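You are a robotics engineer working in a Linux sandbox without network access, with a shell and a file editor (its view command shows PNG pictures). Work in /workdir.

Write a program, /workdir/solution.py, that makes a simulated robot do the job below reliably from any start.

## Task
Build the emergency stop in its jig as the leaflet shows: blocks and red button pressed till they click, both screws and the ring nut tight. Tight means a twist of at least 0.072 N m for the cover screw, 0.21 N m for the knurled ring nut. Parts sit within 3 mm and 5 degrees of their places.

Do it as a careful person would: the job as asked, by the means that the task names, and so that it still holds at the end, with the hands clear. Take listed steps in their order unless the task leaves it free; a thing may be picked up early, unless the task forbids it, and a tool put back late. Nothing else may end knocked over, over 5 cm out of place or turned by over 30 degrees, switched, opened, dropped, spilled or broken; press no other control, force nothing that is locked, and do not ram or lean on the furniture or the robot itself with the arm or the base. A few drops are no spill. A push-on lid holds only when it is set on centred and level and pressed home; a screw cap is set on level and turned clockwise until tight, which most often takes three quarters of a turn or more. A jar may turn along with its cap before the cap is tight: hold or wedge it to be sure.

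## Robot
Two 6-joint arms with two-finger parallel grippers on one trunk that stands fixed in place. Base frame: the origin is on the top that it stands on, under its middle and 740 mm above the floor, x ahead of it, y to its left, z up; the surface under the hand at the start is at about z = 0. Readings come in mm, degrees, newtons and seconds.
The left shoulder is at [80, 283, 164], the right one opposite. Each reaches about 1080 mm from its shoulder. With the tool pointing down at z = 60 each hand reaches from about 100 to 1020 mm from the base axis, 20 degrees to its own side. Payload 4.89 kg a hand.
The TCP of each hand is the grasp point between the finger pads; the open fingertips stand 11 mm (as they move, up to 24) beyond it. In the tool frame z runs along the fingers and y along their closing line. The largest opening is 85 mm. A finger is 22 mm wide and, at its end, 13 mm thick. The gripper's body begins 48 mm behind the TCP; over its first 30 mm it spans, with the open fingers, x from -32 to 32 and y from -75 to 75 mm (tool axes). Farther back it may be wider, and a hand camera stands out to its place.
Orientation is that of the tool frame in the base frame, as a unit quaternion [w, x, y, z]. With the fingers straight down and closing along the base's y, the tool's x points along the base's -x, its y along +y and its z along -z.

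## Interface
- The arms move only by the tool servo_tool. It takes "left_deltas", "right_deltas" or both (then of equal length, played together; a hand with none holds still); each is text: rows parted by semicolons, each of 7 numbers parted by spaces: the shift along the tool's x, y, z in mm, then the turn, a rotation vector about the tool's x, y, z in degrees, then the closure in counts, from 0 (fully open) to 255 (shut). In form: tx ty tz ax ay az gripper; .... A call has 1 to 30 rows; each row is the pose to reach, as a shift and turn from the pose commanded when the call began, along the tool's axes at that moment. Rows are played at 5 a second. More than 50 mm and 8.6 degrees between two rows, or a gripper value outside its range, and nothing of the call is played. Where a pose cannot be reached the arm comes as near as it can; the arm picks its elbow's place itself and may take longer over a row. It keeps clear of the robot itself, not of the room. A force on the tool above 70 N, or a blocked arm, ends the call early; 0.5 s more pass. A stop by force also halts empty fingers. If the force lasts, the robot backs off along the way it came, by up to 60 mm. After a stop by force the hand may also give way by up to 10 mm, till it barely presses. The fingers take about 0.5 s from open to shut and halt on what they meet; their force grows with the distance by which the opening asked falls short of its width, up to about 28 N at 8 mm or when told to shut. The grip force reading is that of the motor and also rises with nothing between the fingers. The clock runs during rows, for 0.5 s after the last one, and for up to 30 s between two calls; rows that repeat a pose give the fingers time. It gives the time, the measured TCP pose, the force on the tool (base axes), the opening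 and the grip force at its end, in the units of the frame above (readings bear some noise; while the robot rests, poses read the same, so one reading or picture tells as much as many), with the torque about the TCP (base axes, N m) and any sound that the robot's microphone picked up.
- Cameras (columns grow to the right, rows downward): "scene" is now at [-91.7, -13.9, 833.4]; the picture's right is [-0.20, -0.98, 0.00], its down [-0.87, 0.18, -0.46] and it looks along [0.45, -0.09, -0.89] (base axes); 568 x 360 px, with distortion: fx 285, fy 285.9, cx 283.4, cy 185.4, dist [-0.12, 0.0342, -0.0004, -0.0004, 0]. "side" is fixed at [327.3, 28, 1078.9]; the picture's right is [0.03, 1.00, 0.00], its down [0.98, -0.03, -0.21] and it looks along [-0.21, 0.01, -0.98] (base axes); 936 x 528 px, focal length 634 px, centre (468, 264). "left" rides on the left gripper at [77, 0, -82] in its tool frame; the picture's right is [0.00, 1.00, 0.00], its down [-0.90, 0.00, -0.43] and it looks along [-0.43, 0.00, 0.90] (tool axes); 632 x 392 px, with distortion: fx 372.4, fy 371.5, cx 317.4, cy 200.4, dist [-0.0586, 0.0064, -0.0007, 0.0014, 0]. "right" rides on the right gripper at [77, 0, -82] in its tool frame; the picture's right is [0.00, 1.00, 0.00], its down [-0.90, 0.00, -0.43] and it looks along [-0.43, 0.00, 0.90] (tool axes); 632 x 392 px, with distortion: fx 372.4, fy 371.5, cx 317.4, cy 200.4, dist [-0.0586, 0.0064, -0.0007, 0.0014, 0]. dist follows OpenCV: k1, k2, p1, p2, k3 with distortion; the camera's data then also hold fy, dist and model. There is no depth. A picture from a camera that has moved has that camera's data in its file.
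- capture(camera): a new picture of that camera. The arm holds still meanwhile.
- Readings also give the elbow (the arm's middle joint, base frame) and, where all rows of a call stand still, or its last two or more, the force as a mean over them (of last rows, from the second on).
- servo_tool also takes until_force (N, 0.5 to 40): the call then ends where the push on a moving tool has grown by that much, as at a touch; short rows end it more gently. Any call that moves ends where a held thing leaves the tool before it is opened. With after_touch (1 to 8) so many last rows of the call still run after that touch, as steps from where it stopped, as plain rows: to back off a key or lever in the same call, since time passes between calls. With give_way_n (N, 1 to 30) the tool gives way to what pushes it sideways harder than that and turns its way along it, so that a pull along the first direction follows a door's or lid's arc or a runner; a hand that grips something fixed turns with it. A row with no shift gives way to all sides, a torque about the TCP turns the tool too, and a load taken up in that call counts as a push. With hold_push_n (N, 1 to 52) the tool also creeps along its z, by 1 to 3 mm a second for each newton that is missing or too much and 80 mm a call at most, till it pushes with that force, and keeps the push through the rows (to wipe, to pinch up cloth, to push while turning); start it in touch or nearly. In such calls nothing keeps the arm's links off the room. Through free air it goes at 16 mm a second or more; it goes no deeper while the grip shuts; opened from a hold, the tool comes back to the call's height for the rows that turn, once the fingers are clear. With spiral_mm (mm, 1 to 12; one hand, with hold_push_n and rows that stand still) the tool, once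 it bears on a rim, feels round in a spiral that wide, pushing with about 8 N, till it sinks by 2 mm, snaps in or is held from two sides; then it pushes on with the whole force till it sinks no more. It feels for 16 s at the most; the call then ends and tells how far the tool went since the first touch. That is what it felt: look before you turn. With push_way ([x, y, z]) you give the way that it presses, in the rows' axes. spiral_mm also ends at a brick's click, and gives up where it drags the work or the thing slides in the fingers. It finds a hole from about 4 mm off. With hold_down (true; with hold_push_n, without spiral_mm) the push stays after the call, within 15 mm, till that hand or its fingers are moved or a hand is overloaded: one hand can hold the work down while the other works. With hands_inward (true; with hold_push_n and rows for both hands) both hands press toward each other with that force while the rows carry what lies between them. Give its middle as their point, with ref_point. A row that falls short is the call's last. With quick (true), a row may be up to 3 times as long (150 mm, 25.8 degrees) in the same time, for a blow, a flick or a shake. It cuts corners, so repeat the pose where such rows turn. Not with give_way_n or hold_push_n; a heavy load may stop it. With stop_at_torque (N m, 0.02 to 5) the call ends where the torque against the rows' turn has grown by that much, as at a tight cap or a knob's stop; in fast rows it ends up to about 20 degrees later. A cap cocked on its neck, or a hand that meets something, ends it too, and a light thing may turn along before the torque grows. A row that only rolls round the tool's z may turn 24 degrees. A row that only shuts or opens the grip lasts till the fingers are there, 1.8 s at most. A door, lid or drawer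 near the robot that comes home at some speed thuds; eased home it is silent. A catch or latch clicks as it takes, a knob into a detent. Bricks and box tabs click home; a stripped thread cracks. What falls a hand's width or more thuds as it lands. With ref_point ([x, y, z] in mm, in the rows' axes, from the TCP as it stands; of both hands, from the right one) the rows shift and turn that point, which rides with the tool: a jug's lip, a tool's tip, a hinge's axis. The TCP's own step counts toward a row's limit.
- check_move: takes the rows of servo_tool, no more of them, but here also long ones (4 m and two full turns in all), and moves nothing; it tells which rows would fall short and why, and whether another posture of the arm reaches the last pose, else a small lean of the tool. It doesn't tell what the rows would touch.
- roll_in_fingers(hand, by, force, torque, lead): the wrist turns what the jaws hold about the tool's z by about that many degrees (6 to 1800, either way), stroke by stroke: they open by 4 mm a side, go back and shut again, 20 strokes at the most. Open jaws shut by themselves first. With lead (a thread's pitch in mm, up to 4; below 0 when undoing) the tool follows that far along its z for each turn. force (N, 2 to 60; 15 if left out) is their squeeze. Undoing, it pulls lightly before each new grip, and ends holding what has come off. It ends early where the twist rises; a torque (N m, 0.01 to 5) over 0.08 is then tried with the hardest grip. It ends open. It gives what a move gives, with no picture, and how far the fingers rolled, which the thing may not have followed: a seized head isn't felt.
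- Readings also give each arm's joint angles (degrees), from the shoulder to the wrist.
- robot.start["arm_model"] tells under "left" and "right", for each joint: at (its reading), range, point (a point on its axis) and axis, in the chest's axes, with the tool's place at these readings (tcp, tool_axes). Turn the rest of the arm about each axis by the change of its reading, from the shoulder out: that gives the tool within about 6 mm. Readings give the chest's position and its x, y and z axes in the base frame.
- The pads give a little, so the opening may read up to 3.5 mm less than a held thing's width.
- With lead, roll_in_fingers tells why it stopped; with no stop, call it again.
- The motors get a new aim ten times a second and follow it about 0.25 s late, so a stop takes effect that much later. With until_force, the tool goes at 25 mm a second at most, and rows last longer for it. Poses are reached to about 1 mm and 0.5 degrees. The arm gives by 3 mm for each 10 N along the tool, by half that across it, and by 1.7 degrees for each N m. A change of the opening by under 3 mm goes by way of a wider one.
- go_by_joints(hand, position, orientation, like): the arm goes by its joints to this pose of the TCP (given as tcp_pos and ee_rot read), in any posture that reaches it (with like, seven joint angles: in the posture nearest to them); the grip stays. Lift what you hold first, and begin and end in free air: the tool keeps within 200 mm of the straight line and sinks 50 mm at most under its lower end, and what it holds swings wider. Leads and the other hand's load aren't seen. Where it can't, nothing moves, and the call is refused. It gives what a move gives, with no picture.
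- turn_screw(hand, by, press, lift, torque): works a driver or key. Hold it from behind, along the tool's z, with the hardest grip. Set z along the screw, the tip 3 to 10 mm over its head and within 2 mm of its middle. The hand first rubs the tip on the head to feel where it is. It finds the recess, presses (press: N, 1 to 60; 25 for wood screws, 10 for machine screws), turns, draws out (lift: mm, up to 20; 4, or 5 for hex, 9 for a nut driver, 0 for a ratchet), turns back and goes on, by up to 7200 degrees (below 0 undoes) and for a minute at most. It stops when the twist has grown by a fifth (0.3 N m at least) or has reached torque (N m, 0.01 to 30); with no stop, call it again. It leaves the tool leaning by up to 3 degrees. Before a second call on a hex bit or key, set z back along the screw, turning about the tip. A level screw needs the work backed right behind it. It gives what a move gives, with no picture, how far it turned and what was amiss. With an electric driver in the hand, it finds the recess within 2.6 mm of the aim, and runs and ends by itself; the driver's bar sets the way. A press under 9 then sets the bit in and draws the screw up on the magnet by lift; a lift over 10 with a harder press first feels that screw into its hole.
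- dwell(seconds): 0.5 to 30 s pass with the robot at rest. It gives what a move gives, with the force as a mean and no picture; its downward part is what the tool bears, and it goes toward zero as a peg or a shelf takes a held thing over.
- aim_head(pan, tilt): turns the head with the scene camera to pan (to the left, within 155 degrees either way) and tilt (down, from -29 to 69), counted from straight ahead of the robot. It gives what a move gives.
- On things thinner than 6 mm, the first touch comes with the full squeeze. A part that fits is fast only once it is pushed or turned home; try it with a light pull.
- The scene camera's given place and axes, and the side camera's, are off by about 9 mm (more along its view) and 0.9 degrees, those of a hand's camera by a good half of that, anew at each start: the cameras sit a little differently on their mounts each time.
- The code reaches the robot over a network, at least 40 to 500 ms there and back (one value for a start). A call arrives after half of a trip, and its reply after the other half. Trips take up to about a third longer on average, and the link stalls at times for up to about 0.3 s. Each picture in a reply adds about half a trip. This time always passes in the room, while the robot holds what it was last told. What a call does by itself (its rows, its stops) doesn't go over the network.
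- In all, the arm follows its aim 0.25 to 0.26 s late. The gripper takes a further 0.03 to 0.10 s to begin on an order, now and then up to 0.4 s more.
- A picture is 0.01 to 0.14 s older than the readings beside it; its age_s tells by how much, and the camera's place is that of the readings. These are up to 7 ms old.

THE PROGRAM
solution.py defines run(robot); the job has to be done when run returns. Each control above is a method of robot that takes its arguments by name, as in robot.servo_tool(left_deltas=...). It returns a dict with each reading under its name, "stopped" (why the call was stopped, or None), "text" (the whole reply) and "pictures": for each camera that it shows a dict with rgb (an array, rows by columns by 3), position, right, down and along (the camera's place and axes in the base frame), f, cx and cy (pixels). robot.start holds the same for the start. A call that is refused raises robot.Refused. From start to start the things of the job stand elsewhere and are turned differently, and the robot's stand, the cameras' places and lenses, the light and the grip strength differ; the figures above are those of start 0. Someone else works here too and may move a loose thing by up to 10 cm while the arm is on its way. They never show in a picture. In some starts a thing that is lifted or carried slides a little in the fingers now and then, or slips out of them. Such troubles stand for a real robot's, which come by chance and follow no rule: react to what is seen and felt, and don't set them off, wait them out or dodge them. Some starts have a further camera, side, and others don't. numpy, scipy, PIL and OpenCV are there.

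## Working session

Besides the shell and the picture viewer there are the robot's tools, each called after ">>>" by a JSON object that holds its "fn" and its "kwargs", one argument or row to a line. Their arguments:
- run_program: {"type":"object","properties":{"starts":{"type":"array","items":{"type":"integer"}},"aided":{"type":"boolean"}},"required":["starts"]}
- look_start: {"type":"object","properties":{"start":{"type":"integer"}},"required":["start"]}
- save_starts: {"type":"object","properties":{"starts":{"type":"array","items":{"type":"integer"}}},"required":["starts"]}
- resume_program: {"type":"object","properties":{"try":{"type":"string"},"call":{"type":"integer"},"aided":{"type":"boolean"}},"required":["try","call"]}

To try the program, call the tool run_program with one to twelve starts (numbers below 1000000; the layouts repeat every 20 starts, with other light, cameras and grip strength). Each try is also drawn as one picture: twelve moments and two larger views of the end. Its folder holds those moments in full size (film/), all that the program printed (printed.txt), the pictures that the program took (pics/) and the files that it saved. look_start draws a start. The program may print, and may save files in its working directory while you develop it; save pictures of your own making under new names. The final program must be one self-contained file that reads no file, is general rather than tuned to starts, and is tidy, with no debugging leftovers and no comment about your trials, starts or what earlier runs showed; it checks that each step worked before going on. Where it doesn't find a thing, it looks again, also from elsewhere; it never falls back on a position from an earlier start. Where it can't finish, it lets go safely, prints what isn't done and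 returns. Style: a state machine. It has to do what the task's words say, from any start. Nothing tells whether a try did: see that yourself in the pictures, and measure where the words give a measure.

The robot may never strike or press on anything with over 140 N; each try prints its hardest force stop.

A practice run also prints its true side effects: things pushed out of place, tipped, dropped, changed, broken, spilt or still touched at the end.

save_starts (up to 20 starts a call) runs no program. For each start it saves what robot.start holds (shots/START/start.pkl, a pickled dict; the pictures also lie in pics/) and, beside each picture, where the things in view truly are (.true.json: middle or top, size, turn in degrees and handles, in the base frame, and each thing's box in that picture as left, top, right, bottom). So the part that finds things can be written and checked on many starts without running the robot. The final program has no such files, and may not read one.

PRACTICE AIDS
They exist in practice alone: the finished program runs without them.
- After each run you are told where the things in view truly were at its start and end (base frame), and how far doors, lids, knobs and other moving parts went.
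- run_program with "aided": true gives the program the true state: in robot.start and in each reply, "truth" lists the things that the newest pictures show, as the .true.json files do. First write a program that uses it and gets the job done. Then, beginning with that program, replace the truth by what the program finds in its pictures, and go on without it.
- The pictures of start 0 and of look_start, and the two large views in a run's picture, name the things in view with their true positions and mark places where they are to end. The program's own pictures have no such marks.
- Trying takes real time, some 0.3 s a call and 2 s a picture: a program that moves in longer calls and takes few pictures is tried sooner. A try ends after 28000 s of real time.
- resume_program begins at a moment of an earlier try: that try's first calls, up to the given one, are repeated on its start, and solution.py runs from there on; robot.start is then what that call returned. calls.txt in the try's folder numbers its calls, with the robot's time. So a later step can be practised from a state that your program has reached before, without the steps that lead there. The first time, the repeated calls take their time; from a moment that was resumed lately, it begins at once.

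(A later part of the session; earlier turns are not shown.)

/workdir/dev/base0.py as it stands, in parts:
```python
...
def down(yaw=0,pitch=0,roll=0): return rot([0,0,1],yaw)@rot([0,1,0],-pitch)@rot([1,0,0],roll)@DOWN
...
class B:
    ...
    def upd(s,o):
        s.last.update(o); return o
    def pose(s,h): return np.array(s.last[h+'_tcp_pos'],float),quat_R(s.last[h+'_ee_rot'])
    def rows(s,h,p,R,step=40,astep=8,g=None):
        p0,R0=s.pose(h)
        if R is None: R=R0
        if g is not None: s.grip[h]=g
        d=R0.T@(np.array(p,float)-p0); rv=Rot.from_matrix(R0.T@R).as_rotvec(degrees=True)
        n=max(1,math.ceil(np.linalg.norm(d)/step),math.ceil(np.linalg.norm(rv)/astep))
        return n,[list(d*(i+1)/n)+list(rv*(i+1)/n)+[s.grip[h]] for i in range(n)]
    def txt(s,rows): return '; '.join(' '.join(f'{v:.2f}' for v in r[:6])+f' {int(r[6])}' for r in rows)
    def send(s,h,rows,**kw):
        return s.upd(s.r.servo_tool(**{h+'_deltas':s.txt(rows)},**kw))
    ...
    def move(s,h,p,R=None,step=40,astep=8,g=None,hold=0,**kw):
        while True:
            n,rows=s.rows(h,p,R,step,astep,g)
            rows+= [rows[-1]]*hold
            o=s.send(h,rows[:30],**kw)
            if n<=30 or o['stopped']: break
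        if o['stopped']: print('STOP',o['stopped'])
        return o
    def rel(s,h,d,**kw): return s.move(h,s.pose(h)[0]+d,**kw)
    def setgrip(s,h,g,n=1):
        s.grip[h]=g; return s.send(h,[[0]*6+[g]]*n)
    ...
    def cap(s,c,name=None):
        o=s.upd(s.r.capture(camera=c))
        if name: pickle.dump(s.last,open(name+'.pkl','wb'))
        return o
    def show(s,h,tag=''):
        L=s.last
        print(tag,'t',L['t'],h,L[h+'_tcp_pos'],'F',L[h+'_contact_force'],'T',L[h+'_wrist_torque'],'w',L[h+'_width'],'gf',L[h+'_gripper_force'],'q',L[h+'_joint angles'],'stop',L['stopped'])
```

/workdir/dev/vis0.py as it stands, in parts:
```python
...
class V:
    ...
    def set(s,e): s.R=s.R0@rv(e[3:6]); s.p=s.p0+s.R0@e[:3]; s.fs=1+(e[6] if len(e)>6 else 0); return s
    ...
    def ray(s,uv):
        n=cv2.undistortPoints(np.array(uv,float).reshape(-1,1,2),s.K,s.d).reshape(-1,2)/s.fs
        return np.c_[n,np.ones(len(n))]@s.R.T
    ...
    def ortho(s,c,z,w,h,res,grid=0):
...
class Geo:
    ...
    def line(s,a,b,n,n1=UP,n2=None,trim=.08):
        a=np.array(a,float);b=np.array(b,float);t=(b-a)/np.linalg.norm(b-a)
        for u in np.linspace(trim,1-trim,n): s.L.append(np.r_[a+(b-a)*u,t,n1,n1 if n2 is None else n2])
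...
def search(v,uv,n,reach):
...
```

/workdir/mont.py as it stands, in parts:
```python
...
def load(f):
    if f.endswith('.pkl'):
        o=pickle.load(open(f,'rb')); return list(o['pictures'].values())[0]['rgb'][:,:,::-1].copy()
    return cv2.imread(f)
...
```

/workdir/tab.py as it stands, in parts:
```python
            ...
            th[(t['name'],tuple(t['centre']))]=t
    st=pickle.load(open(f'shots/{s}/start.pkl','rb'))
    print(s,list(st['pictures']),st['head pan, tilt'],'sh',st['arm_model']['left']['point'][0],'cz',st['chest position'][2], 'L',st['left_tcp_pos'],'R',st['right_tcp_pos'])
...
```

View /workdir/v/a.png

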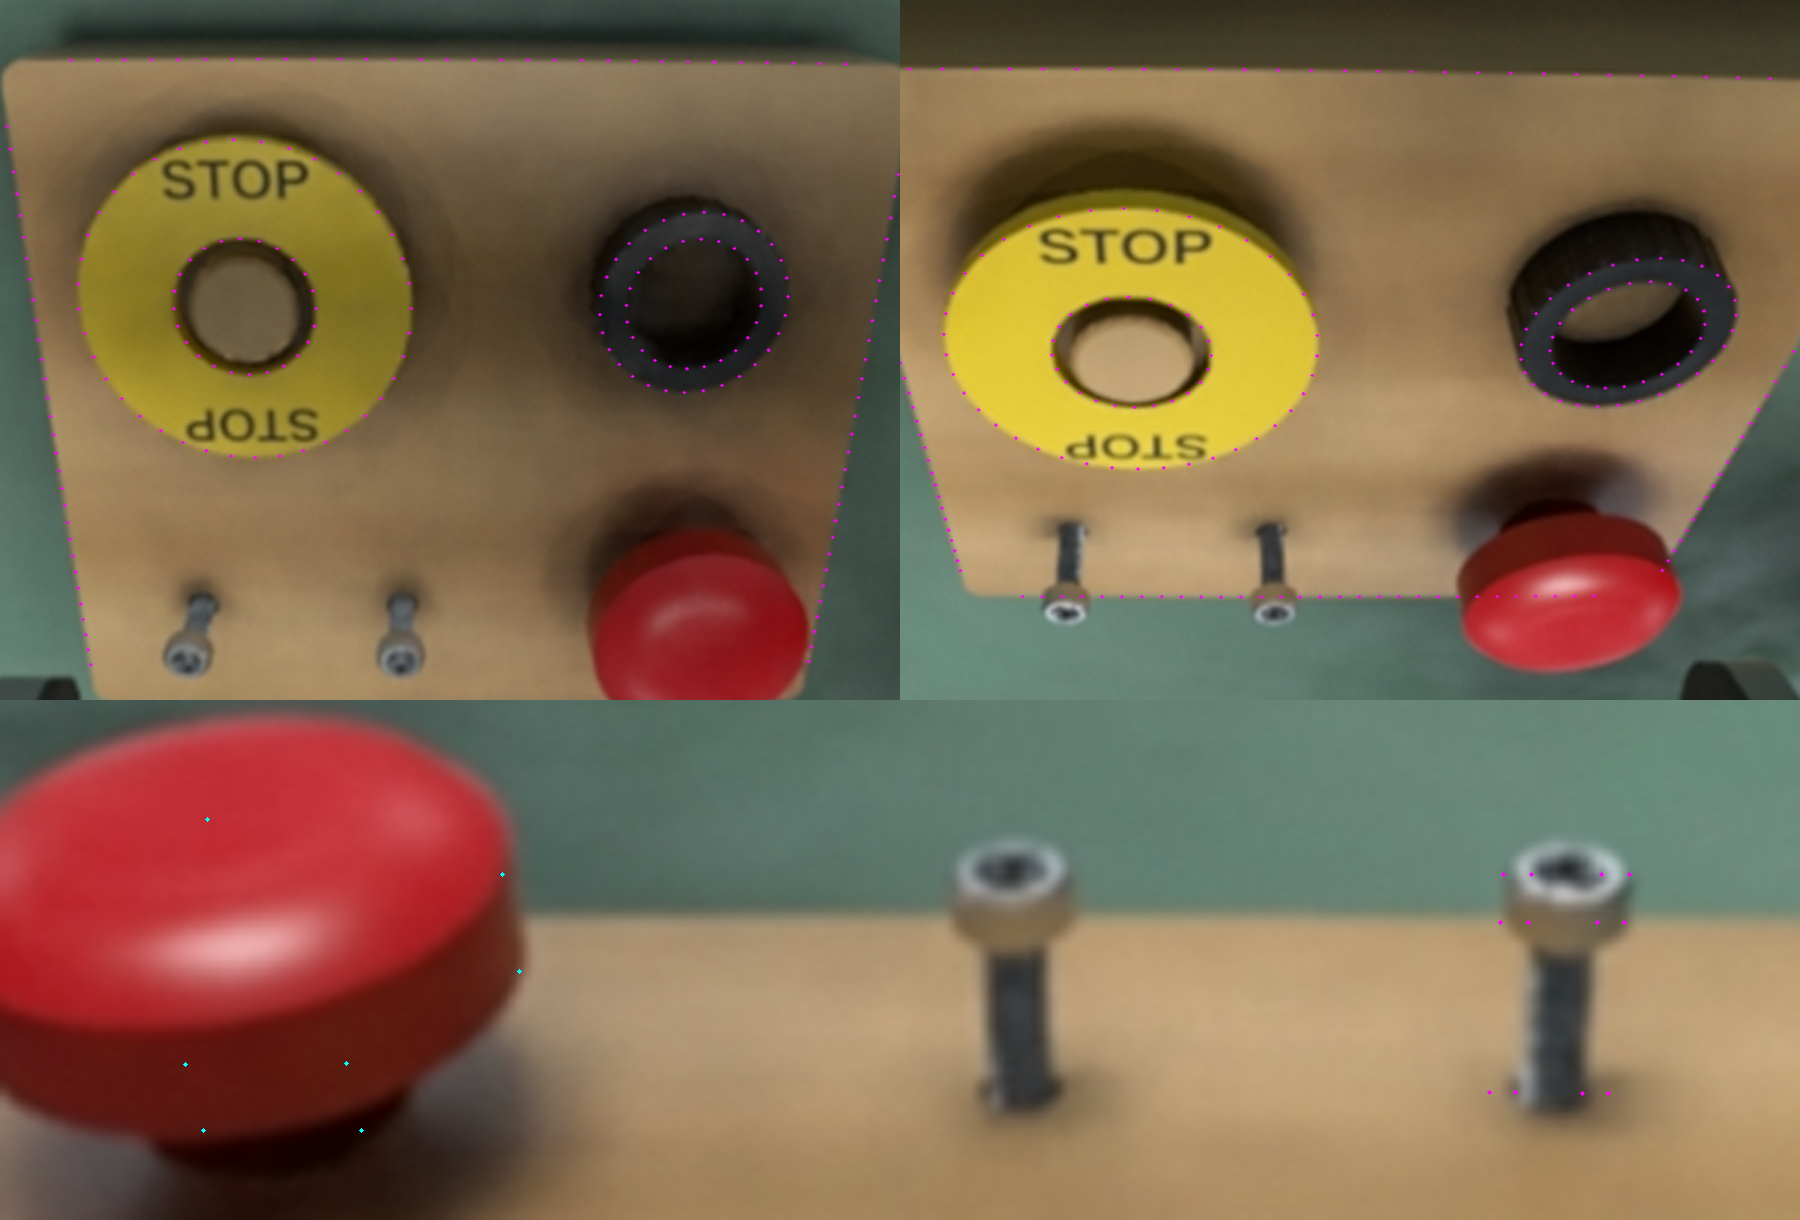

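```bash
cd /workdir; cat > t.py <<'E'
exec(open('dev/vis0.py').read())
ims=[]
for s,z in((1,0),(1,-740),(8,0),(16,0),(14,0),(11,0)):
    v=V(f'shots/{s}/start.pkl','side')
    ims.append(v.ortho((150,0),z,1800,1200,3,0))
    for g in range(-800,801,200):
        a=int((g+900)/3); cv2.line(ims[-1],(a,0),(a,400),(0,255,255),1); cv2.putText(ims[-1],str(g),(a+2,12),0,.4,(0,255,255),1)
    for g in range(-400,701,200):
        b=int((g-150+600)/3); cv2.line(ims[-1],(0,b),(600,b),(0,255,255),1); cv2.putText(ims[-1],str(g),(2,b-2),0,.4,(0,255,255),1)
cv2.imwrite('v/a.png',np.vstack([np.hstack(ims[:3]),np.hstack(ims[3:])]))
e=np.load('dev/e_r4.npy')
a=V('runs/004_start6/m0.pkl').set(e); b=V('runs/004_start6/m1.pkl').set(e)
def un(x,y): return [631-x/.9,391-y/.9]
def plane(v,uv,ax,val):
    d=v.ray([uv])[0]; return v.p+d*(val-v.p[ax])/d[ax]
for nm,q in dict(front_top=(916-569,226),front_bot=(916-569,246),back=(768-569,200),pole=(845-569,208),ringtop=(795-569,184),poletop=(805-569,2)).items(): print(nm,plane(b,un(*q),1,0))
for nm,q,x in [('stubL',(246,250),75),('stubR',(308,250),75),('poleL',(265,100),0),('poleR',(295,100),0),('baseL',(233,290),0),('baseR',(326,290),0)]: print(nm,plane(a,un(*q),0,x))
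c=V('runs/004_start6/gr0.pkl'); 
for nm,q in dict(a=(1348-1138,170),b=(1347-1138,222),c=(1370-1138,232),d=(1390-1138,275),e=(1385-1138,110),f=(1463-1138,110),g=(1499-1138,222)).items(): print(nm,plane(c,un(*q),1,-200)-[300,-200,250])
c=V('runs/004_start6/gr1.pkl'); 
for nm,q in dict(cam1=(183,505-353),cam2=(196,527-353),cam3=(218,515-353),cam4=(207,493-353),br=(246,488-353),box1=(342,490-353),box2=(342,528-353),f1=(273,638-353),f2=(296,638-353),k=(265,540-353),k2=(304,540-353),body=(246,505-353)).items(): print(nm,plane(c,un(*q),1,-200)-[300,-200,250])
E
time python3 t.py
```

```text
front_top [ 78.59    0.    112.558]
front_bot [79.667  0.    93.768]
back [-137.591    0.      86.825]
pole [ -3.861   0.    108.931]
ringtop [-81.519   0.    119.435]
poletop [-54.172   0.    311.038]
stubL [ 75.    -24.539 105.458]
stubR [ 75.     24.854 105.566]
poleL [  0.    -12.093 219.887]
poleR [  0.     15.795 219.856]
baseL [  0.    -49.782  18.233]
baseR [ 0.    50.982 18.528]
a [70.155  0.    78.543]
b [72.99   0.    25.004]
c [49.871  0.    14.497]
d [ 30.134   0.    -32.691]
e [ 32.843   0.    137.019]
f [-41.894   0.    137.301]
g [-81.226   0.     25.409]
cam1 [96.084  0.    96.196]
cam2 [84.107  0.    74.293]
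cam3 [61.917  0.    86.348]
cam4 [ 72.06    0.    107.974]
br [ 34.019   0.    112.869]
box1 [-59.103   0.    111.278]
box2 [-60.273   0.     73.718]
f1 [  8.135   0.    -44.209]
f2 [-16.044   0.    -44.163]
k [15.899  0.    61.362]
k2 [-22.819   0.     61.474]
body [34.251  0.    96.287]
real	0m1.024s
user	0m1.282s
sys	0m0.146s
```

View /workdir/v/a.png

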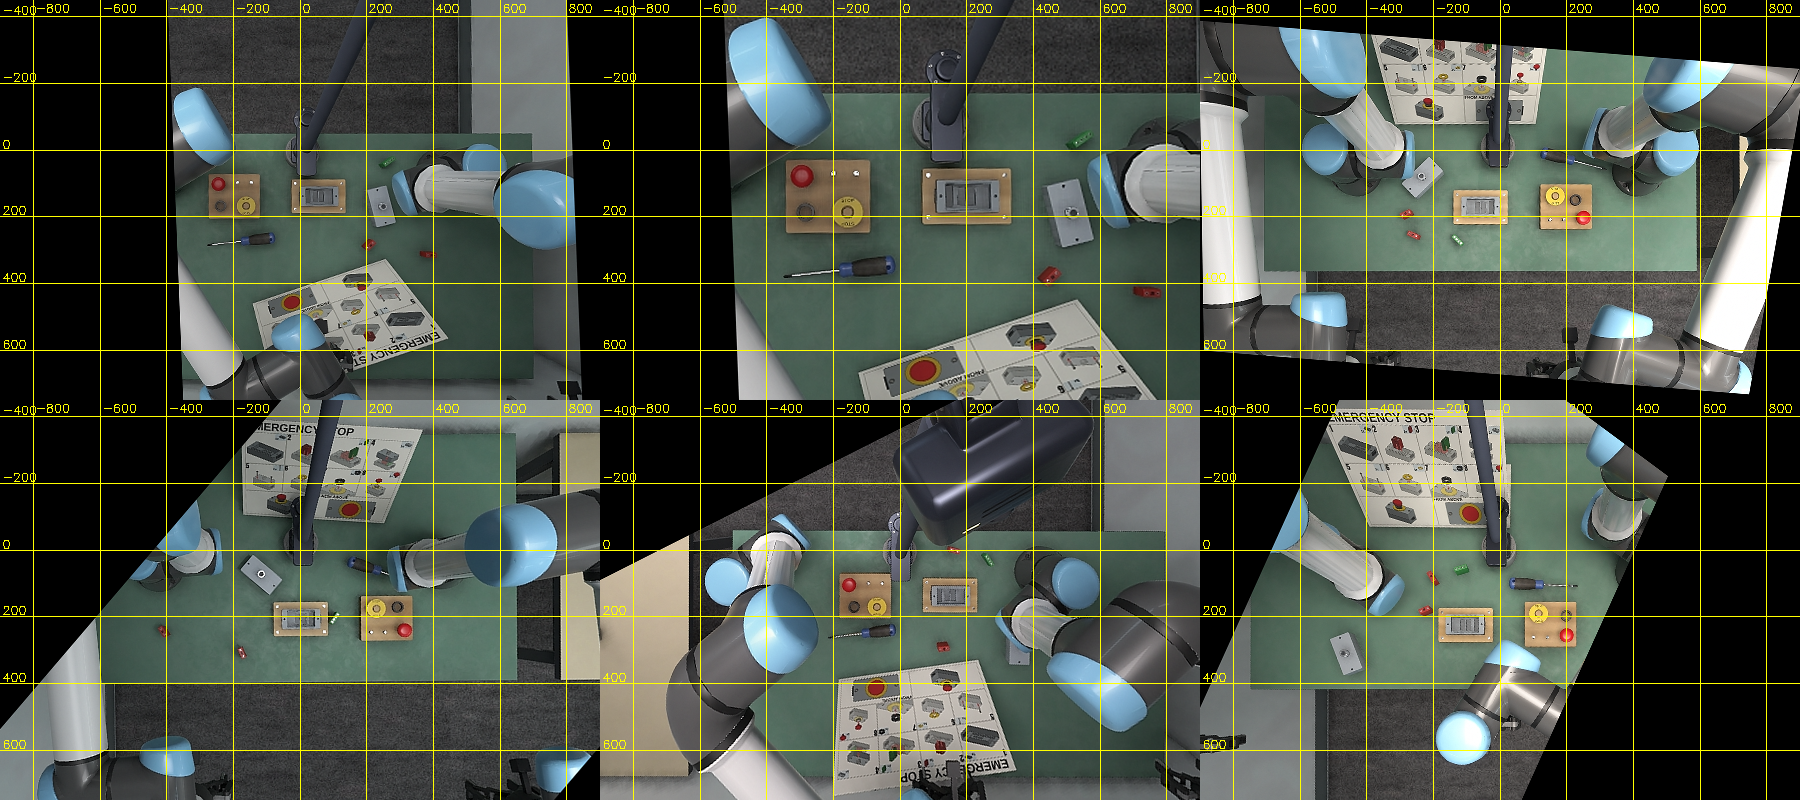

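```bash
cd /workdir; cat > dev/x1.py <<'E'
import re
def run(robot):
    b=B(robot)
    b.move('left',[456,130,400]); b.move('right',[477,-295,400]); b.move('left',[450,450,420])
    b.move('right',[330,-100,250],down(90))
    def chk(p,R,g,tag):
        p0,R0=b.pose('right'); rows=[]
        for q in (np.array([220,p[1],p[2]+60]),np.array([160,p[1],p[2]]),np.array(p)):
            rows.append(list(R0.T@(q-p0))+list(Rot.from_matrix(R0.T@R).as_rotvec(degrees=True))+[g])
        t=robot.check_move(right_deltas=b.txt(rows))['text']
        m=re.search(r'row (\d): (.*?); short by ([\d.]+)',t)
        return 'ok' if not m else f'{m[1]}:{m[2][-8:]}:{m[3]}'
    for g in (0,140,230):
        b.setgrip('right',g,2)
        for y in (19,41,50,59):
            print('g',g,'y',y,[ (pit,chk((130,y,45),down(90,pit),g,'')) for pit in (0,-10,-20,-30,-40)])
    for z in (70,75,80,90):
        print('screw z',z,[(yaw,chk((130,1,z),down(yaw),230,'')) for yaw in (0,20,40,60,90,120,140,160,180)])
    for y in (0,20,30,40,50,60,70,80,100):
        print('deep y',y,[(yaw,chk((40,y,45),down(yaw),230,'')) for yaw in (90,180)])
    for z in (20,30,60,70,80,90,100,120,150,200):
        print('deep z',z,[(yaw,chk((0,0,z),down(yaw),230,'')) for yaw in (90,180)])
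    b.move('right',[330,-100,50],down(90))
    for g in (0,128,200,250):
        b.setgrip('right',g,3)
        b.move('right',[330,-100,30],down(90),hold=2)
        o=b.move('right',[330,-100,0],step=1.2,until_force=4); b.show('right',f'touch{g}')
        if g==0: print(o['text'][:300])
        b.upd(robot.dwell(seconds=1)); b.show('right')
        b.move('right',[330,-100,40],down(90))
E
cat dev/base0.py dev/x1.py > solution.py
```

```text
(no output)
```

>>> {"fn": "run_program", "kwargs": {
  "starts": [6]
}}

```text
start 6: the program ran to its end; ended at 74 s after 162 calls; force stops 0; side effects: none; picture: runs/005_start6/film.png
truly, at the start (base frame, mm): switch cover middle [268.0, 245.0, 25.0], turned 172.0 degrees; legend ring middle [158.0, -165.0, 44.0], turned -90.0 degrees; contact block middle [226.0, 78.0, 21.0], turned -53.0 degrees; contact block middle [278.0, 158.0, 21.0], turned 64.0 degrees; terminal block middle [302.0, -1.0, 20.0], turned -77.0 degrees; knurled ring nut middle [157.0, -239.0, 36.0], turned 103.0 degrees; mushroom button middle [95.0, -245.0, 38.0], turned 90.0 degrees; leaflet middle [514.0, 145.0, 133.0], turned -77.0 degrees; cross screwdriver middle [253.0, -224.0, 15.0], turned -110.0 degrees; switch case middle [130.0, 49.0, 20.0], turned -90.0 degrees
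truly, at the end (base frame, mm): switch cover middle [268.0, 245.0, 25.0], turned 172.0 degrees; legend ring middle [158.0, -165.0, 44.0], turned -90.0 degrees; contact block middle [226.0, 78.0, 21.0], turned -53.0 degrees; contact block middle [278.0, 158.0, 21.0], turned 64.0 degrees; terminal block middle [302.0, -1.0, 20.0], turned -77.0 degrees; knurled ring nut middle [157.0, -239.0, 36.0], turned 103.0 degrees; mushroom button middle [95.0, -245.0, 38.0], turned 90.0 degrees; cross screwdriver middle [253.0, -224.0, 15.0], turned -110.0 degrees; switch case middle [130.0, 49.0, 20.0], turned -90.0 degrees; leaflet middle [514.0, 145.0, 133.0], turned -77.0 degrees
-58.6] stop stopped in row 19 (right hand): the force on the tool changed by as much as was asked; the commanded pose now lies on the row's line, as far along as the tool got
t: 48.4
left_tcp_pos: [451.7, 450.2, 419.9]
left_ee_rot: [0.0, 0.0, 1.0, 0.0]
left_contact_force: [-0.1, -0.5, 0.6]
left_wrist_torque: [-0.01, -0.02, 0.0]
left_width: 84.9
left_gripper_force: 0.1
left_joint angles: [-24.4, -15.4, 0.0, 92.4, 77.0, 90.0, -24.4]
left_elbow: [-43.5, 366.5, 573.8]
right_
 t 50.0 right [327.8, -99.3, 10.9] F [-0.2, -0.5, 0.5] T [0.02, -0.04, 0.01] w 85.1 gf 0.0 q [31.4, 11.0, 0.0, 135.7, 146.6, 90.0, -58.6] stop None
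STOP stopped in row 10 (right hand): the force on the tool changed by as much as was asked; the commanded pose now lies on the row's line, as far along as the tool got
touch128 t 56.6 right [330.6, -99.2, 22.2] F [-0.1, -0.7, 0.0] T [-0.03, 0.01, 0.02] w 42.2 gf 0.1 q [31.1, 9.3, 0.0, 135.3, 145.0, 89.7, -59.0] stop stopped in row 10 (right hand): the force on the tool changed by as much as was asked; the commanded pose now lies on the row's line, as far along as the tool got
 t 58.3 right [330.2, -98.1, 22.3] F [-0.8, 0.5, -0.9] T [-0.02, -0.02, 0.02] w 42.2 gf 0.0 q [31.2, 9.4, 0.0, 135.2, 145.1, 89.7, -58.8] stop None
STOP stopped in row 8 (right hand): the force on the tool changed by as much as was asked; the commanded pose now lies on the row's line, as far along as the tool got
touch200 t 64.2 right [330.0, -100.7, 24.2] F [0.2, 1.1, 0.8] T [0.0, 0.02, 0.03] w 18.3 gf 0.0 q [31.2, 8.9, 0.0, 135.3, 144.4, 90.1, -58.8] stop stopped in row 8 (right hand): the force on the tool changed by as much as was asked; the commanded pose now lies on the row's line, as far along as the tool got
 t 65.9 right [329.9, -100.7, 24.2] F [0.3, -0.5, -0.2] T [-0.03, 0.02, 0.01] w 18.3 gf 0.0 q [31.2, 8.9, 0.0, 135.3, 144.5, 90.2, -58.8] stop None
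STOP stopped in row 7 (right hand): the force on the tool changed by as much as was asked; the commanded pose now lies on the row's line, as far along as the tool got
touch250 t 71.7 right [330.8, -100.3, 24.0] F [0.2, 0.4, 0.7] T [-0.01, 0.0, -0.02] w 0.6 gf 0.1 q [31.2, 9.1, 0.0, 135.1, 144.5, 90.1, -58.8] stop stopped in row 7 (right hand): the force on the tool changed by as much as was asked; the commanded pose now lies on the row's line, as far along as the tool got
 t 73.4 right [330.8, -100.3, 24.1] F [0.8, -0.4, -1.0] T [0.04, 0.01, 0.01] w 0.6 gf 0.1 q [31.2, 9.1, 0.0, 135.1, 144.5, 90.1, -58.8] stop None
```

```bash
cd /workdir; cat runs/005_start6/printed.txt | cut -c1-260
```

```text
g 0 y 19 [(0, 'ok'), (-10, 'ok'), (-20, 'ok'), (-30, 'ok'), (-40, '2:ther arm:13.0')]
g 0 y 41 [(0, 'ok'), (-10, 'ok'), (-20, 'ok'), (-30, 'ok'), (-40, '2:ther arm:32.0')]
g 0 y 50 [(0, 'ok'), (-10, 'ok'), (-20, 'ok'), (-30, 'ok'), (-40, '2:ther arm:39.0')]
g 0 y 59 [(0, 'ok'), (-10, 'ok'), (-20, 'ok'), (-30, '3:ther arm:22.0'), (-40, '2:ther arm:46.0')]
g 140 y 19 [(0, 'ok'), (-10, 'ok'), (-20, 'ok'), (-30, 'ok'), (-40, '2:ther arm:13.0')]
g 140 y 41 [(0, 'ok'), (-10, 'ok'), (-20, 'ok'), (-30, 'ok'), (-40, '2:ther arm:32.0')]
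g 140 y 50 [(0, 'ok'), (-10, 'ok'), (-20, 'ok'), (-30, 'ok'), (-40, '2:ther arm:39.0')]
g 140 y 59 [(0, 'ok'), (-10, 'ok'), (-20, 'ok'), (-30, '3:ther arm:22.0'), (-40, '2:ther arm:46.0')]
g 230 y 19 [(0, 'ok'), (-10, 'ok'), (-20, 'ok'), (-30, 'ok'), (-40, '2:ther arm:13.0')]
g 230 y 41 [(0, 'ok'), (-10, 'ok'), (-20, 'ok'), (-30, 'ok'), (-40, '2:ther arm:32.0')]
g 230 y 50 [(0, 'ok'), (-10, 'ok'), (-20, 'ok'), (-30, 'ok'), (-40, '2:ther arm:39.0')]
g 230 y 59 [(0, 'ok'), (-10, 'ok'), (-20, 'ok'), (-30, '3:ther arm:22.0'), (-40, '2:ther arm:46.0')]
screw z 70 [(0, 'ok'), (20, 'ok'), (40, 'ok'), (60, 'ok'), (90, 'ok'), (120, 'ok'), (140, 'ok'), (160, 'ok'), (180, 'ok')]
screw z 75 [(0, 'ok'), (20, 'ok'), (40, 'ok'), (60, 'ok'), (90, 'ok'), (120, 'ok'), (140, 'ok'), (160, 'ok'), (180, 'ok')]
screw z 80 [(0, 'ok'), (20, 'ok'), (40, 'ok'), (60, 'ok'), (90, 'ok'), (120, 'ok'), (140, 'ok'), (160, 'ok'), (180, 'ok')]
screw z 90 [(0, 'ok'), (20, 'ok'), (40, 'ok'), (60, 'ok'), (90, 'ok'), (120, 'ok'), (140, 'ok'), (160, 'ok'), (180, 'ok')]
deep y 0 [(90, "3:t's body:50.0"), (180, "3:t's body:27.0")]
deep y 20 [(90, "3:t's body:46.0"), (180, "3:t's body:26.0")]
deep y 30 [(90, "3:t's body:41.0"), (180, "3:t's body:24.0")]
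deep y 40 [(90, "3:t's body:31.0"), (180, "3:t's body:21.0")]
deep y 50 [(90, "3:t's body:16.0"), (180, "3:t's body:14.0")]
deep y 60 [(90, 'ok'), (180, 'ok')]
deep y 70 [(90, 'ok'), (180, 'ok')]
deep y 80 [(90, 'ok'), (180, 'ok')]
deep y 100 [(90, "3:t's body:7.0"), (180, "3:t's body:9.0")]
deep z 20 [(90, "3:t's body:96.0"), (180, "3:t's body:75.0")]
deep z 30 [(90, "3:t's body:95.0"), (180, "3:t's body:72.0")]
deep z 60 [(90, "3:t's body:75.0"), (180, "3:t's body:66.0")]
deep z 70 [(90, "3:t's body:75.0"), (180, "3:t's body:66.0")]
deep z 80 [(90, "3:t's body:75.0"), (180, "3:t's body:58.0")]
deep z 90 [(90, "3:t's body:68.0"), (180, "3:t's body:57.0")]
deep z 100 [(90, "3:t's body:59.0"), (180, "3:t's body:54.0")]
deep z 120 [(90, "3:t's body:54.0"), (180, "3:t's body:49.0")]
deep z 150 [(90, "3:t's body:48.0"), (180, "3:t's body:42.0")]
deep z 200 [(90, "3:t's body:35.0"), (180, "3:t's body:31.0")]
STOP stopped in row 19 (right hand): the force on the tool changed by as much as was asked; the commanded pose now lies on the row's line, as far along as the tool got
touch0 t 48.4 right [327.8, -99.3, 10.9] F [-0.6, 0.3, 0.4] T [0.04, -0.03, -0.03] w 85.1 gf 0.1 q [31.4, 11.0, 0.0, 135.7, 146.6, 90.0, -58.6] stop stopped in row 19 (right hand): the force on the tool changed by as much as was asked; the commanded pose now l
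t: 48.4
left_tcp_pos: [451.7, 450.2, 419.9]
left_ee_rot: [0.0, 0.0, 1.0, 0.0]
left_contact_force: [-0.1, -0.5, 0.6]
left_wrist_torque: [-0.01, -0.02, 0.0]
left_width: 84.9
left_gripper_force: 0.1
left_joint angles: [-24.4, -15.4, 0.0, 92.4, 77.0, 90.0, -24.4]
left_elbow: [-43.5, 366.5, 573.8]
right_
 t 50.0 right [327.8, -99.3, 10.9] F [-0.2, -0.5, 0.5] T [0.02, -0.04, 0.01] w 85.1 gf 0.0 q [31.4, 11.0, 0.0, 135.7, 146.6, 90.0, -58.6] stop None
STOP stopped in row 10 (right hand): the force on the tool changed by as much as was asked; the commanded pose now lies on the row's line, as far along as the tool got
touch128 t 56.6 right [330.6, -99.2, 22.2] F [-0.1, -0.7, 0.0] T [-0.03, 0.01, 0.02] w 42.2 gf 0.1 q [31.1, 9.3, 0.0, 135.3, 145.0, 89.7, -59.0] stop stopped in row 10 (right hand): the force on the tool changed by as much as was asked; the commanded pose now 
 t 58.3 right [330.2, -98.1, 22.3] F [-0.8, 0.5, -0.9] T [-0.02, -0.02, 0.02] w 42.2 gf 0.0 q [31.2, 9.4, 0.0, 135.2, 145.1, 89.7, -58.8] stop None
STOP stopped in row 8 (right hand): the force on the tool changed by as much as was asked; the commanded pose now lies on the row's line, as far along as the tool got
touch200 t 64.2 right [330.0, -100.7, 24.2] F [0.2, 1.1, 0.8] T [0.0, 0.02, 0.03] w 18.3 gf 0.0 q [31.2, 8.9, 0.0, 135.3, 144.4, 90.1, -58.8] stop stopped in row 8 (right hand): the force on the tool changed by as much as was asked; the commanded pose now lies
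 t 65.9 right [329.9, -100.7, 24.2] F [0.3, -0.5, -0.2] T [-0.03, 0.02, 0.01] w 18.3 gf 0.0 q [31.2, 8.9, 0.0, 135.3, 144.5, 90.2, -58.8] stop None
STOP stopped in row 7 (right hand): the force on the tool changed by as much as was asked; the commanded pose now lies on the row's line, as far along as the tool got
touch250 t 71.7 right [330.8, -100.3, 24.0] F [0.2, 0.4, 0.7] T [-0.01, 0.0, -0.02] w 0.6 gf 0.1 q [31.2, 9.1, 0.0, 135.1, 144.5, 90.1, -58.8] stop stopped in row 7 (right hand): the force on the tool changed by as much as was asked; the commanded pose now lie
 t 73.4 right [330.8, -100.3, 24.1] F [0.8, -0.4, -1.0] T [0.04, 0.01, 0.01] w 0.6 gf 0.1 q [31.2, 9.1, 0.0, 135.1, 144.5, 90.1, -58.8] stop None
```

```bash
cd /workdir; cat >> dev/base0.py <<'E'
LOG=open('log.txt','w')
def log(*a): print(*a,file=LOG,flush=True)
STD=None
def extra(o):
    skip=('left_','right_','chest','head','t:','left joints','right joints')
    return ' | '.join(l[:230] for l in o['text'].split('\n') if not l.startswith(skip))
def show(s,h,tag=''):
    L=s.last; R=s.pose(h)[1]; yaw=math.degrees(math.atan2(-R[1,0],-R[0,0]))
    log(tag,'t',L['t'],L[h+'_tcp_pos'],f'yaw {yaw:.1f} tilt {np.round(np.degrees(R[:2,2]),1)}','F',L[h+'_contact_force'],'T',L[h+'_wrist_torque'],'w',L[h+'_width'],'gf',L[h+'_gripper_force'],extra(L))
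B.show=show
def move(s,h,p,R=None,step=40,astep=8,g=None,hold=0,**kw):
    while True:
        n,rows=s.rows(h,p,R,step,astep,g)
        rows+= [rows[-1]]*hold
        o=s.send(h,rows[:30],**kw)
        if n<=30 or o['stopped']: break
    return o
B.move=move
def fine(s,h,p,R,tol=.15,verbose=False,**kw):
    s.move(h,p,R,**kw); E=[]
    for i in range(6):
        p0,R0=s.pose(h); e=np.linalg.norm(p0-p); a=np.degrees(Rot.from_matrix(R0.T@R).magnitude()); E.append((round(float(e),2),round(float(a),2)))
        if e<tol*1.5 and a<.15: break
        s.move(h,p,R,hold=1)
    if verbose: log('fine',E)
B.fine=fine
def cnt(w): return int(round(np.clip((85-w)/85*255,0,255)))
def truth(o,name):
    return [(t['centre'],t['yaw'],t['tilt']) for t in o.get('truth',[]) if t['name']==name]
E
cat > dev/x1.py <<'E'
def block(b,x,y,yaw,ty,L,tag):
    h='right'; R=down(yaw)
    b.move(h,[x,y,110],R,g=cnt(L+16))
    b.fine(h,[x,y,75],R,verbose=True); b.fine(h,[x,y,49],R,verbose=True); b.cap(h,tag+'a')
    b.setgrip(h,255,2); b.show(h,'grip'); b.cap(h,tag+'b')
    b.move(h,[x,y,110],R); b.show(h,'lift'); b.cap(h,tag+'c')
    R=down(90)
    b.move(h,[130.1,ty,115],R); b.fine(h,[130.1,ty,110],R,verbose=True); b.cap(h,tag+'d')
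    b.fine(h,[130.1,ty,69],R,verbose=True); b.show(h,'above'); b.cap(h,tag+'e')
    for i in range(14):
        o=b.send(h,[[0,0,1,0,0,0,255]]*3); b.show(h,f'down{i}')
        if abs(o[h+'_contact_force'][2])>30: break
    o=b.cap(h,tag+'f'); log(truth(o,'contact block'),truth(o,'terminal block'))
    b.setgrip(h,cnt(L+12),2); b.show(h,'open'); b.rel(h,[0,0,50]); o=b.cap(h,tag+'g'); log(truth(o,'contact block'),truth(o,'terminal block'),truth(o,'switch case'))
def run(robot):
    b=B(robot)
    b.move('left',[456,130,400]); b.move('right',[477,-295,400]); b.move('left',[450,450,420])
    b.move('right',[300,0,200],down(90))
    block(b,226.4,77.8,126.7,58.9,32,'A')
    block(b,278,157.6,64,40.9,32,'B')
    block(b,302.2,-.7,103.5,18.9,38,'C')
E
cat dev/base0.py dev/x1.py > solution.py
```

```text
(no output)
```

>>> {"fn": "run_program", "kwargs": {
  "starts": [6],
  "aided": true
}}

```text
start 6: the program ran to its end; ended at 182 s after 165 calls; force stops 0; side effects: none; picture: runs/006_start6/film.png
truly, at the start (base frame, mm): switch cover middle [268.0, 245.0, 25.0], turned 172.0 degrees; legend ring middle [158.0, -165.0, 44.0], turned -90.0 degrees; contact block middle [226.0, 78.0, 21.0], turned -53.0 degrees; contact block middle [278.0, 158.0, 21.0], turned 64.0 degrees; terminal block middle [302.0, -1.0, 20.0], turned -77.0 degrees; knurled ring nut middle [157.0, -239.0, 36.0], turned 103.0 degrees; mushroom button middle [95.0, -245.0, 38.0], turned 90.0 degrees; leaflet middle [514.0, 145.0, 133.0], turned -77.0 degrees; cross screwdriver middle [253.0, -224.0, 15.0], turned -110.0 degrees; switch case middle [130.0, 49.0, 20.0], turned -90.0 degrees
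truly, at the end (base frame, mm): switch cover middle [268.0, 245.0, 25.0], turned 172.0 degrees; legend ring middle [158.0, -165.0, 44.0], turned -90.0 degrees; contact block middle [130.0, 59.0, 31.0], turned -90.0 degrees; contact block middle [130.0, 41.0, 31.0], turned 90.0 degrees; terminal block middle [130.0, 19.0, 30.0], turned -90.0 degrees; knurled ring nut middle [157.0, -239.0, 36.0], turned 103.0 degrees; mushroom button middle [95.0, -245.0, 38.0], turned 90.0 degrees; switch case middle [130.0, 49.0, 20.0], turned -90.0 degrees; cross screwdriver middle [253.0, -224.0, 15.0], turned -110.0 degrees; leaflet middle [514.0, 145.0, 133.0], turned -77.0 degrees
```

```bash
cd /workdir; cat runs/006_start6/log.txt | cut -c1-200 | head -70
```

```text
fine [(0.87, 0.59), (1.51, 0.12), (0.71, 0.12), (0.73, 0.12), (1.18, 0.12), (0.72, 0.33)]
fine [(1.28, 0.37), (0.42, 0.35), (0.42, 0.35), (0.83, 0.36), (0.98, 0.12), (0.94, 0.04)]
grip t 26.7 [226.2, 78.7, 49.0] yaw 126.7 tilt [ 0. -0.] F [0.0, -0.2, 0.5] T [-0.02, -0.04, -0.03] w 32.1 gf 30.5 
lift t 28.1 [227.7, 78.5, 109.3] yaw 126.7 tilt [-0.1 -0.1] F [-0.6, 0.3, 0.1] T [0.0, -0.02, 0.02] w 32.1 gf 31.3 
fine [(1.24, 0.46), (0.37, 0.3), (0.37, 0.3), (1.21, 0.36), (0.4, 0.41), (0.35, 0.36)]
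fine [(1.1, 0.41), (1.14, 0.36), (0.59, 0.3), (0.37, 0.46), (0.71, 0.3), (0.77, 0.3)]
above t 45.5 [129.7, 59.3, 69.6] yaw 90.3 tilt [ 0.  -0.3] F [-0.2, -1.1, -0.3] T [0.02, -0.02, 0.01] w 32.1 gf 31.0 
down0 t 47.2 [129.6, 59.2, 68.4] yaw 90.3 tilt [ 0.  -0.3] F [0.0, -0.4, 0.2] T [-0.03, 0.0, -0.01] w 32.1 gf 30.4 
down1 t 48.4 [129.7, 59.4, 67.4] yaw 90.3 tilt [ 0.  -0.3] F [0.3, -0.3, -0.7] T [0.02, 0.01, 0.02] w 32.1 gf 30.4 
down2 t 49.7 [129.7, 59.4, 67.4] yaw 90.3 tilt [ 0.  -0.3] F [0.3, 0.5, -0.4] T [0.02, -0.04, 0.02] w 32.1 gf 30.6 
down3 t 51.0 [130.1, 59.4, 66.5] yaw 90.3 tilt [ 0.  -0.3] F [0.2, -0.1, 0.0] T [-0.01, 0.0, 0.0] w 32.1 gf 30.9 
down4 t 52.4 [130.0, 59.5, 64.9] yaw 90.3 tilt [ 0.  -0.3] F [0.2, 0.3, 0.5] T [0.0, 0.03, 0.03] w 32.1 gf 30.2 
down5 t 53.7 [129.9, 59.6, 64.0] yaw 90.3 tilt [ 0.  -0.2] F [0.1, 0.4, -0.1] T [0.05, 0.0, -0.05] w 32.1 gf 31.2 
down6 t 55.0 [130.1, 59.5, 63.0] yaw 90.3 tilt [ 0.  -0.2] F [0.6, 1.2, -0.3] T [0.02, -0.03, -0.01] w 32.1 gf 30.7 
down7 t 56.4 [129.7, 59.5, 61.7] yaw 90.3 tilt [ 0.  -0.3] F [0.4, 0.2, -0.8] T [0.0, 0.01, 0.02] w 32.1 gf 30.5 
down8 t 57.7 [130.0, 59.3, 61.0] yaw 90.3 tilt [ 0. -0.] F [0.7, 2.3, -0.3] T [0.13, 0.03, -0.02] w 32.1 gf 31.1 
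down9 t 59.0 [130.0, 59.5, 60.2] yaw 90.3 tilt [ 0.  -0.2] F [-0.4, 0.9, 1.0] T [0.03, 0.02, -0.05] w 32.1 gf 30.8 
down10 t 60.2 [130.1, 59.4, 59.0] yaw 90.3 tilt [ 0. -0.] F [-0.5, 3.3, 0.7] T [0.12, 0.01, 0.01] w 32.1 gf 30.5 heard: snap
down11 t 61.6 [130.1, 59.4, 59.0] yaw 90.3 tilt [ 0. -0.] F [-0.6, 3.0, 4.9] T [0.13, 0.04, -0.01] w 32.1 gf 30.3 
down12 t 62.9 [130.1, 59.4, 59.0] yaw 90.3 tilt [ 0. -0.] F [-0.2, 2.1, 5.1] T [0.05, 0.08, 0.0] w 32.1 gf 31.2 
down13 t 64.3 [130.1, 59.5, 59.0] yaw 90.3 tilt [ 0. -0.] F [-0.2, 2.3, 8.4] T [0.07, 0.08, 0.01] w 32.1 gf 30.9 
[([130.0, 58.0, 31.0], -89.0, 0), ([278.0, 158.0, 21.0], 64.0, 0)] [([302.0, -1.0, 20.0], -77.0, 0)]
open t 66.3 [130.1, 59.5, 58.9] yaw 90.3 tilt [ 0. -0.] F [0.4, -0.1, 0.3] T [0.01, 0.01, 0.02] w 43.4 gf 0.1 
[([130.0, 59.0, 31.0], -89.0, 0), ([278.0, 158.0, 21.0], 64.0, 0)] [([302.0, -1.0, 20.0], -77.0, 0)] [([130.0, 48.0, 20.0], -90.0, 0)]
fine [(2.79, 0.27), (0.79, 0.56), (0.36, 0.3), (0.51, 0.34), (0.99, 0.17), (0.92, 0.17)]
fine [(2.17, 0.17), (0.92, 0.17), (0.75, 0.24), (0.75, 0.24), (0.77, 0.17), (0.73, 0.17)]
grip t 86.4 [277.4, 157.7, 49.3] yaw 63.9 tilt [0. 0.] F [0.3, -0.2, 0.1] T [0.01, 0.05, -0.01] w 32.0 gf 31.1 
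lift t 87.8 [277.9, 156.4, 109.6] yaw 63.9 tilt [0. 0.] F [1.6, 0.3, -0.5] T [0.01, 0.02, 0.0] w 32.0 gf 30.6 
fine [(1.35, 0.14), (1.11, 0.14), (0.67, 0.56), (0.58, 0.28), (0.88, 0.47), (0.54, 0.4)]
fine [(3.23, 0.56), (2.22, 0.85), (2.17, 0.23), (1.99, 0.3), (1.81, 0.52), (1.68, 0.16)]
above t 105.4 [130.1, 39.2, 61.0] yaw 90.0 tilt [ 0.5 -0.6] F [-1.4, 7.1, 11.5] T [0.06, 0.13, 0.01] w 32.0 gf 31.2 heard: snap
down0 t 107.0 [130.2, 39.2, 61.0] yaw 90.0 tilt [ 0.4 -0.7] F [-3.1, 6.3, 15.1] T [0.06, 0.18, -0.02] w 32.0 gf 31.1 
down1 t 108.3 [130.3, 39.5, 61.0] yaw 90.0 tilt [ 0.4 -0.9] F [-2.6, 3.9, 15.8] T [-0.01, 0.18, 0.03] w 32.0 gf 30.8 
down2 t 109.6 [130.3, 39.5, 61.0] yaw 90.0 tilt [ 0.3 -0.8] F [-2.9, 5.2, 18.6] T [0.01, 0.16, -0.04] w 32.0 gf 30.7 
down3 t 110.9 [130.4, 39.7, 60.9] yaw 90.0 tilt [ 0.4 -0.9] F [-3.5, 1.6, 20.9] T [-0.04, 0.19, -0.04] w 32.0 gf 30.8 
down4 t 112.2 [130.3, 39.6, 60.8] yaw 90.0 tilt [ 0.5 -0.6] F [0.0, 4.6, 21.6] T [0.04, 0.14, 0.0] w 32.0 gf 30.9 
down5 t 113.5 [130.4, 39.6, 60.8] yaw 90.0 tilt [ 0.5 -0.6] F [-3.5, 3.3, 25.9] T [0.01, 0.14, -0.01] w 32.0 gf 31.0 
down6 t 114.8 [130.4, 39.6, 60.8] yaw 90.0 tilt [ 0.5 -0.6] F [-4.6, 2.8, 25.6] T [0.01, 0.15, 0.0] w 32.0 gf 31.0 
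down7 t 116.1 [130.3, 39.6, 60.7] yaw 90.0 tilt [ 0.6 -0.6] F [-2.5, 2.1, 28.2] T [0.04, 0.1, 0.0] w 32.0 gf 31.2 
down8 t 117.4 [130.5, 39.7, 60.0] yaw 90.0 tilt [ 0.5 -0.6] F [-4.4, 2.3, 29.5] T [0.07, 0.17, 0.02] w 32.0 gf 31.2 
down9 t 118.7 [130.3, 39.6, 59.3] yaw 90.0 tilt [ 0.6 -0.6] F [-2.7, 1.0, 30.3] T [0.02, 0.17, -0.02] w 32.0 gf 30.5 
[([130.0, 58.0, 31.0], -89.0, 0), ([130.0, 40.0, 31.0], 90.0, 0)] [([302.0, -1.0, 20.0], -77.0, 0)]
open t 120.7 [130.2, 39.6, 59.3] yaw 90.0 tilt [ 0.6 -0.6] F [0.0, 0.2, -0.9] T [0.02, -0.02, -0.01] w 44.1 gf 0.1 
[([130.0, 59.0, 31.0], -89.0, 0), ([130.0, 41.0, 31.0], 90.0, 0)] [([302.0, -1.0, 20.0], -77.0, 0)] [([130.0, 48.0, 20.0], -90.0, 0)]
fine [(1.91, 0.34), (0.81, 0.34), (0.77, 0.25), (0.71, 0.25), (0.99, 0.62), (1.02, 0.34)]
fine [(0.71, 0.38), (0.51, 0.25), (0.36, 0.3), (1.27, 0.3), (0.64, 0.36), (1.14, 0.37)]
grip t 140.5 [302.6, -1.3, 49.9] yaw 103.6 tilt [ 0.  -0.3] F [-0.2, 0.6, -0.8] T [0.03, 0.0, -0.02] w 38.2 gf 30.9 
lift t 141.9 [301.9, 0.6, 110.9] yaw 103.4 tilt [-0.2  0.1] F [-0.3, 0.3, -0.3] T [-0.03, 0.02, -0.03] w 38.2 gf 30.8 
fine [(0.78, 0.52), (0.71, 0.18), (0.64, 0.18), (0.81, 0.4), (0.99, 0.18), (0.46, 0.18)]
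fine [(1.53, 0.23), (1.26, 0.23), (0.5, 0.23), (0.57, 0.23), (1.27, 0.23), (1.11, 0.23)]
above t 159.7 [129.5, 19.0, 68.7] yaw 90.3 tilt [0.3 0. ] F [0.5, -0.1, 0.1] T [0.04, -0.01, 0.0] w 38.2 gf 30.3 
down0 t 161.2 [129.5, 19.1, 67.7] yaw 90.3 tilt [0.3 0. ] F [1.2, -0.3, -0.1] T [0.0, -0.02, -0.01] w 38.2 gf 30.4 
down1 t 162.5 [129.5, 19.2, 67.7] yaw 90.3 tilt [0.3 0. ] F [0.0, -0.2, -0.6] T [0.01, -0.03, -0.01] w 38.2 gf 30.8 
down2 t 163.8 [129.5, 19.1, 66.8] yaw 90.3 tilt [0.3 0. ] F [0.2, 0.4, -0.3] T [0.01, 0.01, -0.03] w 38.2 gf 31.3 
down3 t 165.1 [129.4, 19.1, 65.6] yaw 90.3 tilt [0.4 0.1] F [0.1, -0.3, -0.2] T [0.03, -0.01, 0.01] w 38.2 gf 30.9 
down4 t 166.4 [129.5, 19.0, 65.2] yaw 90.3 tilt [0.3 0. ] F [0.1, -1.0, 2.2] T [-0.04, -0.02, -0.02] w 38.2 gf 31.1 
down5 t 167.7 [129.5, 19.0, 64.9] yaw 90.3 tilt [0.3 0. ] F [0.2, -0.6, 2.7] T [-0.04, -0.01, 0.0] w 38.2 gf 30.9 
down6 t 169.0 [129.5, 18.9, 62.5] yaw 90.3 tilt [0.3 0. ] F [-0.1, 0.1, -0.5] T [0.03, -0.02, -0.02] w 38.2 gf 30.6 
down7 t 170.3 [129.5, 18.8, 61.4] yaw 90.3 tilt [0.3 0. ] F [-0.7, -0.2, 0.4] T [-0.02, -0.03, -0.01] w 38.2 gf 30.6 
down8 t 171.6 [129.6, 18.6, 60.1] yaw 90.3 tilt [ 0.2 -0.1] F [-0.4, 0.5, -1.3] T [-0.05, 0.01, 0.0] w 38.2 gf 30.8 heard: snap
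down9 t 172.9 [129.7, 18.7, 60.0] yaw 90.4 tilt [ 0.2 -0.1] F [0.3, -0.1, 2.7] T [-0.14, 0.1, 0.03] w 38.2 gf 30.5 
down10 t 174.2 [129.8, 18.8, 59.9] yaw 90.4 tilt [ 0.1 -0.1] F [-0.4, -0.7, 5.1] T [-0.16, 0.16, 0.0] w 38.2 gf 30.8 
down11 t 175.5 [129.8, 18.9, 59.9] yaw 90.4 tilt [ 0.1 -0.1] F [-0.2, -2.0, 7.8] T [-0.18, 0.17, -0.01] w 38.2 gf 30.3 
down12 t 176.8 [129.8, 19.0, 59.9] yaw 90.4 tilt [ 0.1 -0.1] F [-0.1, -1.0, 8.2] T [-0.18, 0.19, 0.0] w 38.2 gf 30.6 
down13 t 178.1 [129.8, 19.0, 59.9] yaw 90.4 tilt [ 0.1 -0.1] F [-0.6, -2.3, 11.4] T [-0.14, 0.16, 0.0] w 38.2 gf 30.9 
[([130.0, 59.0, 31.0], -89.0, 0), ([130.0, 41.0, 31.0], 90.0, 0)] [([130.0, 19.0, 30.0], -89.0, 0)]
open t 180.2 [129.8, 19.0, 59.9] yaw 90.3 tilt [ 0.2 -0.1] F [0.1, -0.4, 0.2] T [0.01, 0.02, -0.02] w 50.0 gf 0.1 
[([130.0, 59.0, 31.0], -90.0, 0), ([130.0, 41.0, 31.0], 90.0, 0)] [([130.0, 19.0, 30.0], -90.0, 0)] [([130.0, 49.0, 20.0], -90.0, 0)]
```

```bash
cd /workdir; cat > dev/x1.py <<'E'
def run(robot):
    b=B(robot); h='right'
    C={k:b.pose(k) for k in('left','right')}
    rec=[]
    def go(h,p,R,hold=0,step=40,tag=''):
        p0,R0=C[h]; d=R0.T@(np.array(p,float)-p0); rv=Rot.from_matrix(R0.T@R).as_rotvec(degrees=True)
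        n=max(1,math.ceil(np.linalg.norm(d)/step),math.ceil(np.linalg.norm(rv)/8))
        rows=[list(d*(i+1)/n)+list(rv*(i+1)/n)+[0] for i in range(n)]; rows+=[rows[-1]]*hold
        t='; '.join(' '.join(f'{v:.4f}' for v in r[:6])+' 0' for r in rows)
        b.upd(robot.servo_tool(**{h+'_deltas':t})); C[h]=(np.array(p,float),R)
        rec.append((tag,C[h],b.pose(h),b.last[h+'_joint angles']))
    go('left',[456,130,400],down()); go(h,[477,-295,400],down()); go('left',[450,450,420],down())
    go(h,[300,0,200],down(90)); P=np.array([150,50,110.]); R=down(90); go(h,P,R)
    for ax in range(3):
        e=np.eye(3)[ax]
        for v in list(np.arange(0,3.1,.3))+list(np.arange(2.7,-.1,-.3)): go(h,P+e*v,R,tag=f'ax{ax}')
    rng=np.random.default_rng(0)
    for i in range(6):
        go(h,P+[0,0,10],R,tag='up'); go(h,P,R,tag='dn'); go(h,P,R,hold=5,tag='wait')
    for i in range(12):
        go(h,P+rng.normal(size=3)*10,R,tag='rnd'); go(h,P+[0,0,10],R,tag='up'); go(h,P,R,step=2,tag='dns')
    pickle.dump(rec,open('rec.pkl','wb'))
E
cat dev/base0.py dev/x1.py > solution.py
```

```text
(no output)
```

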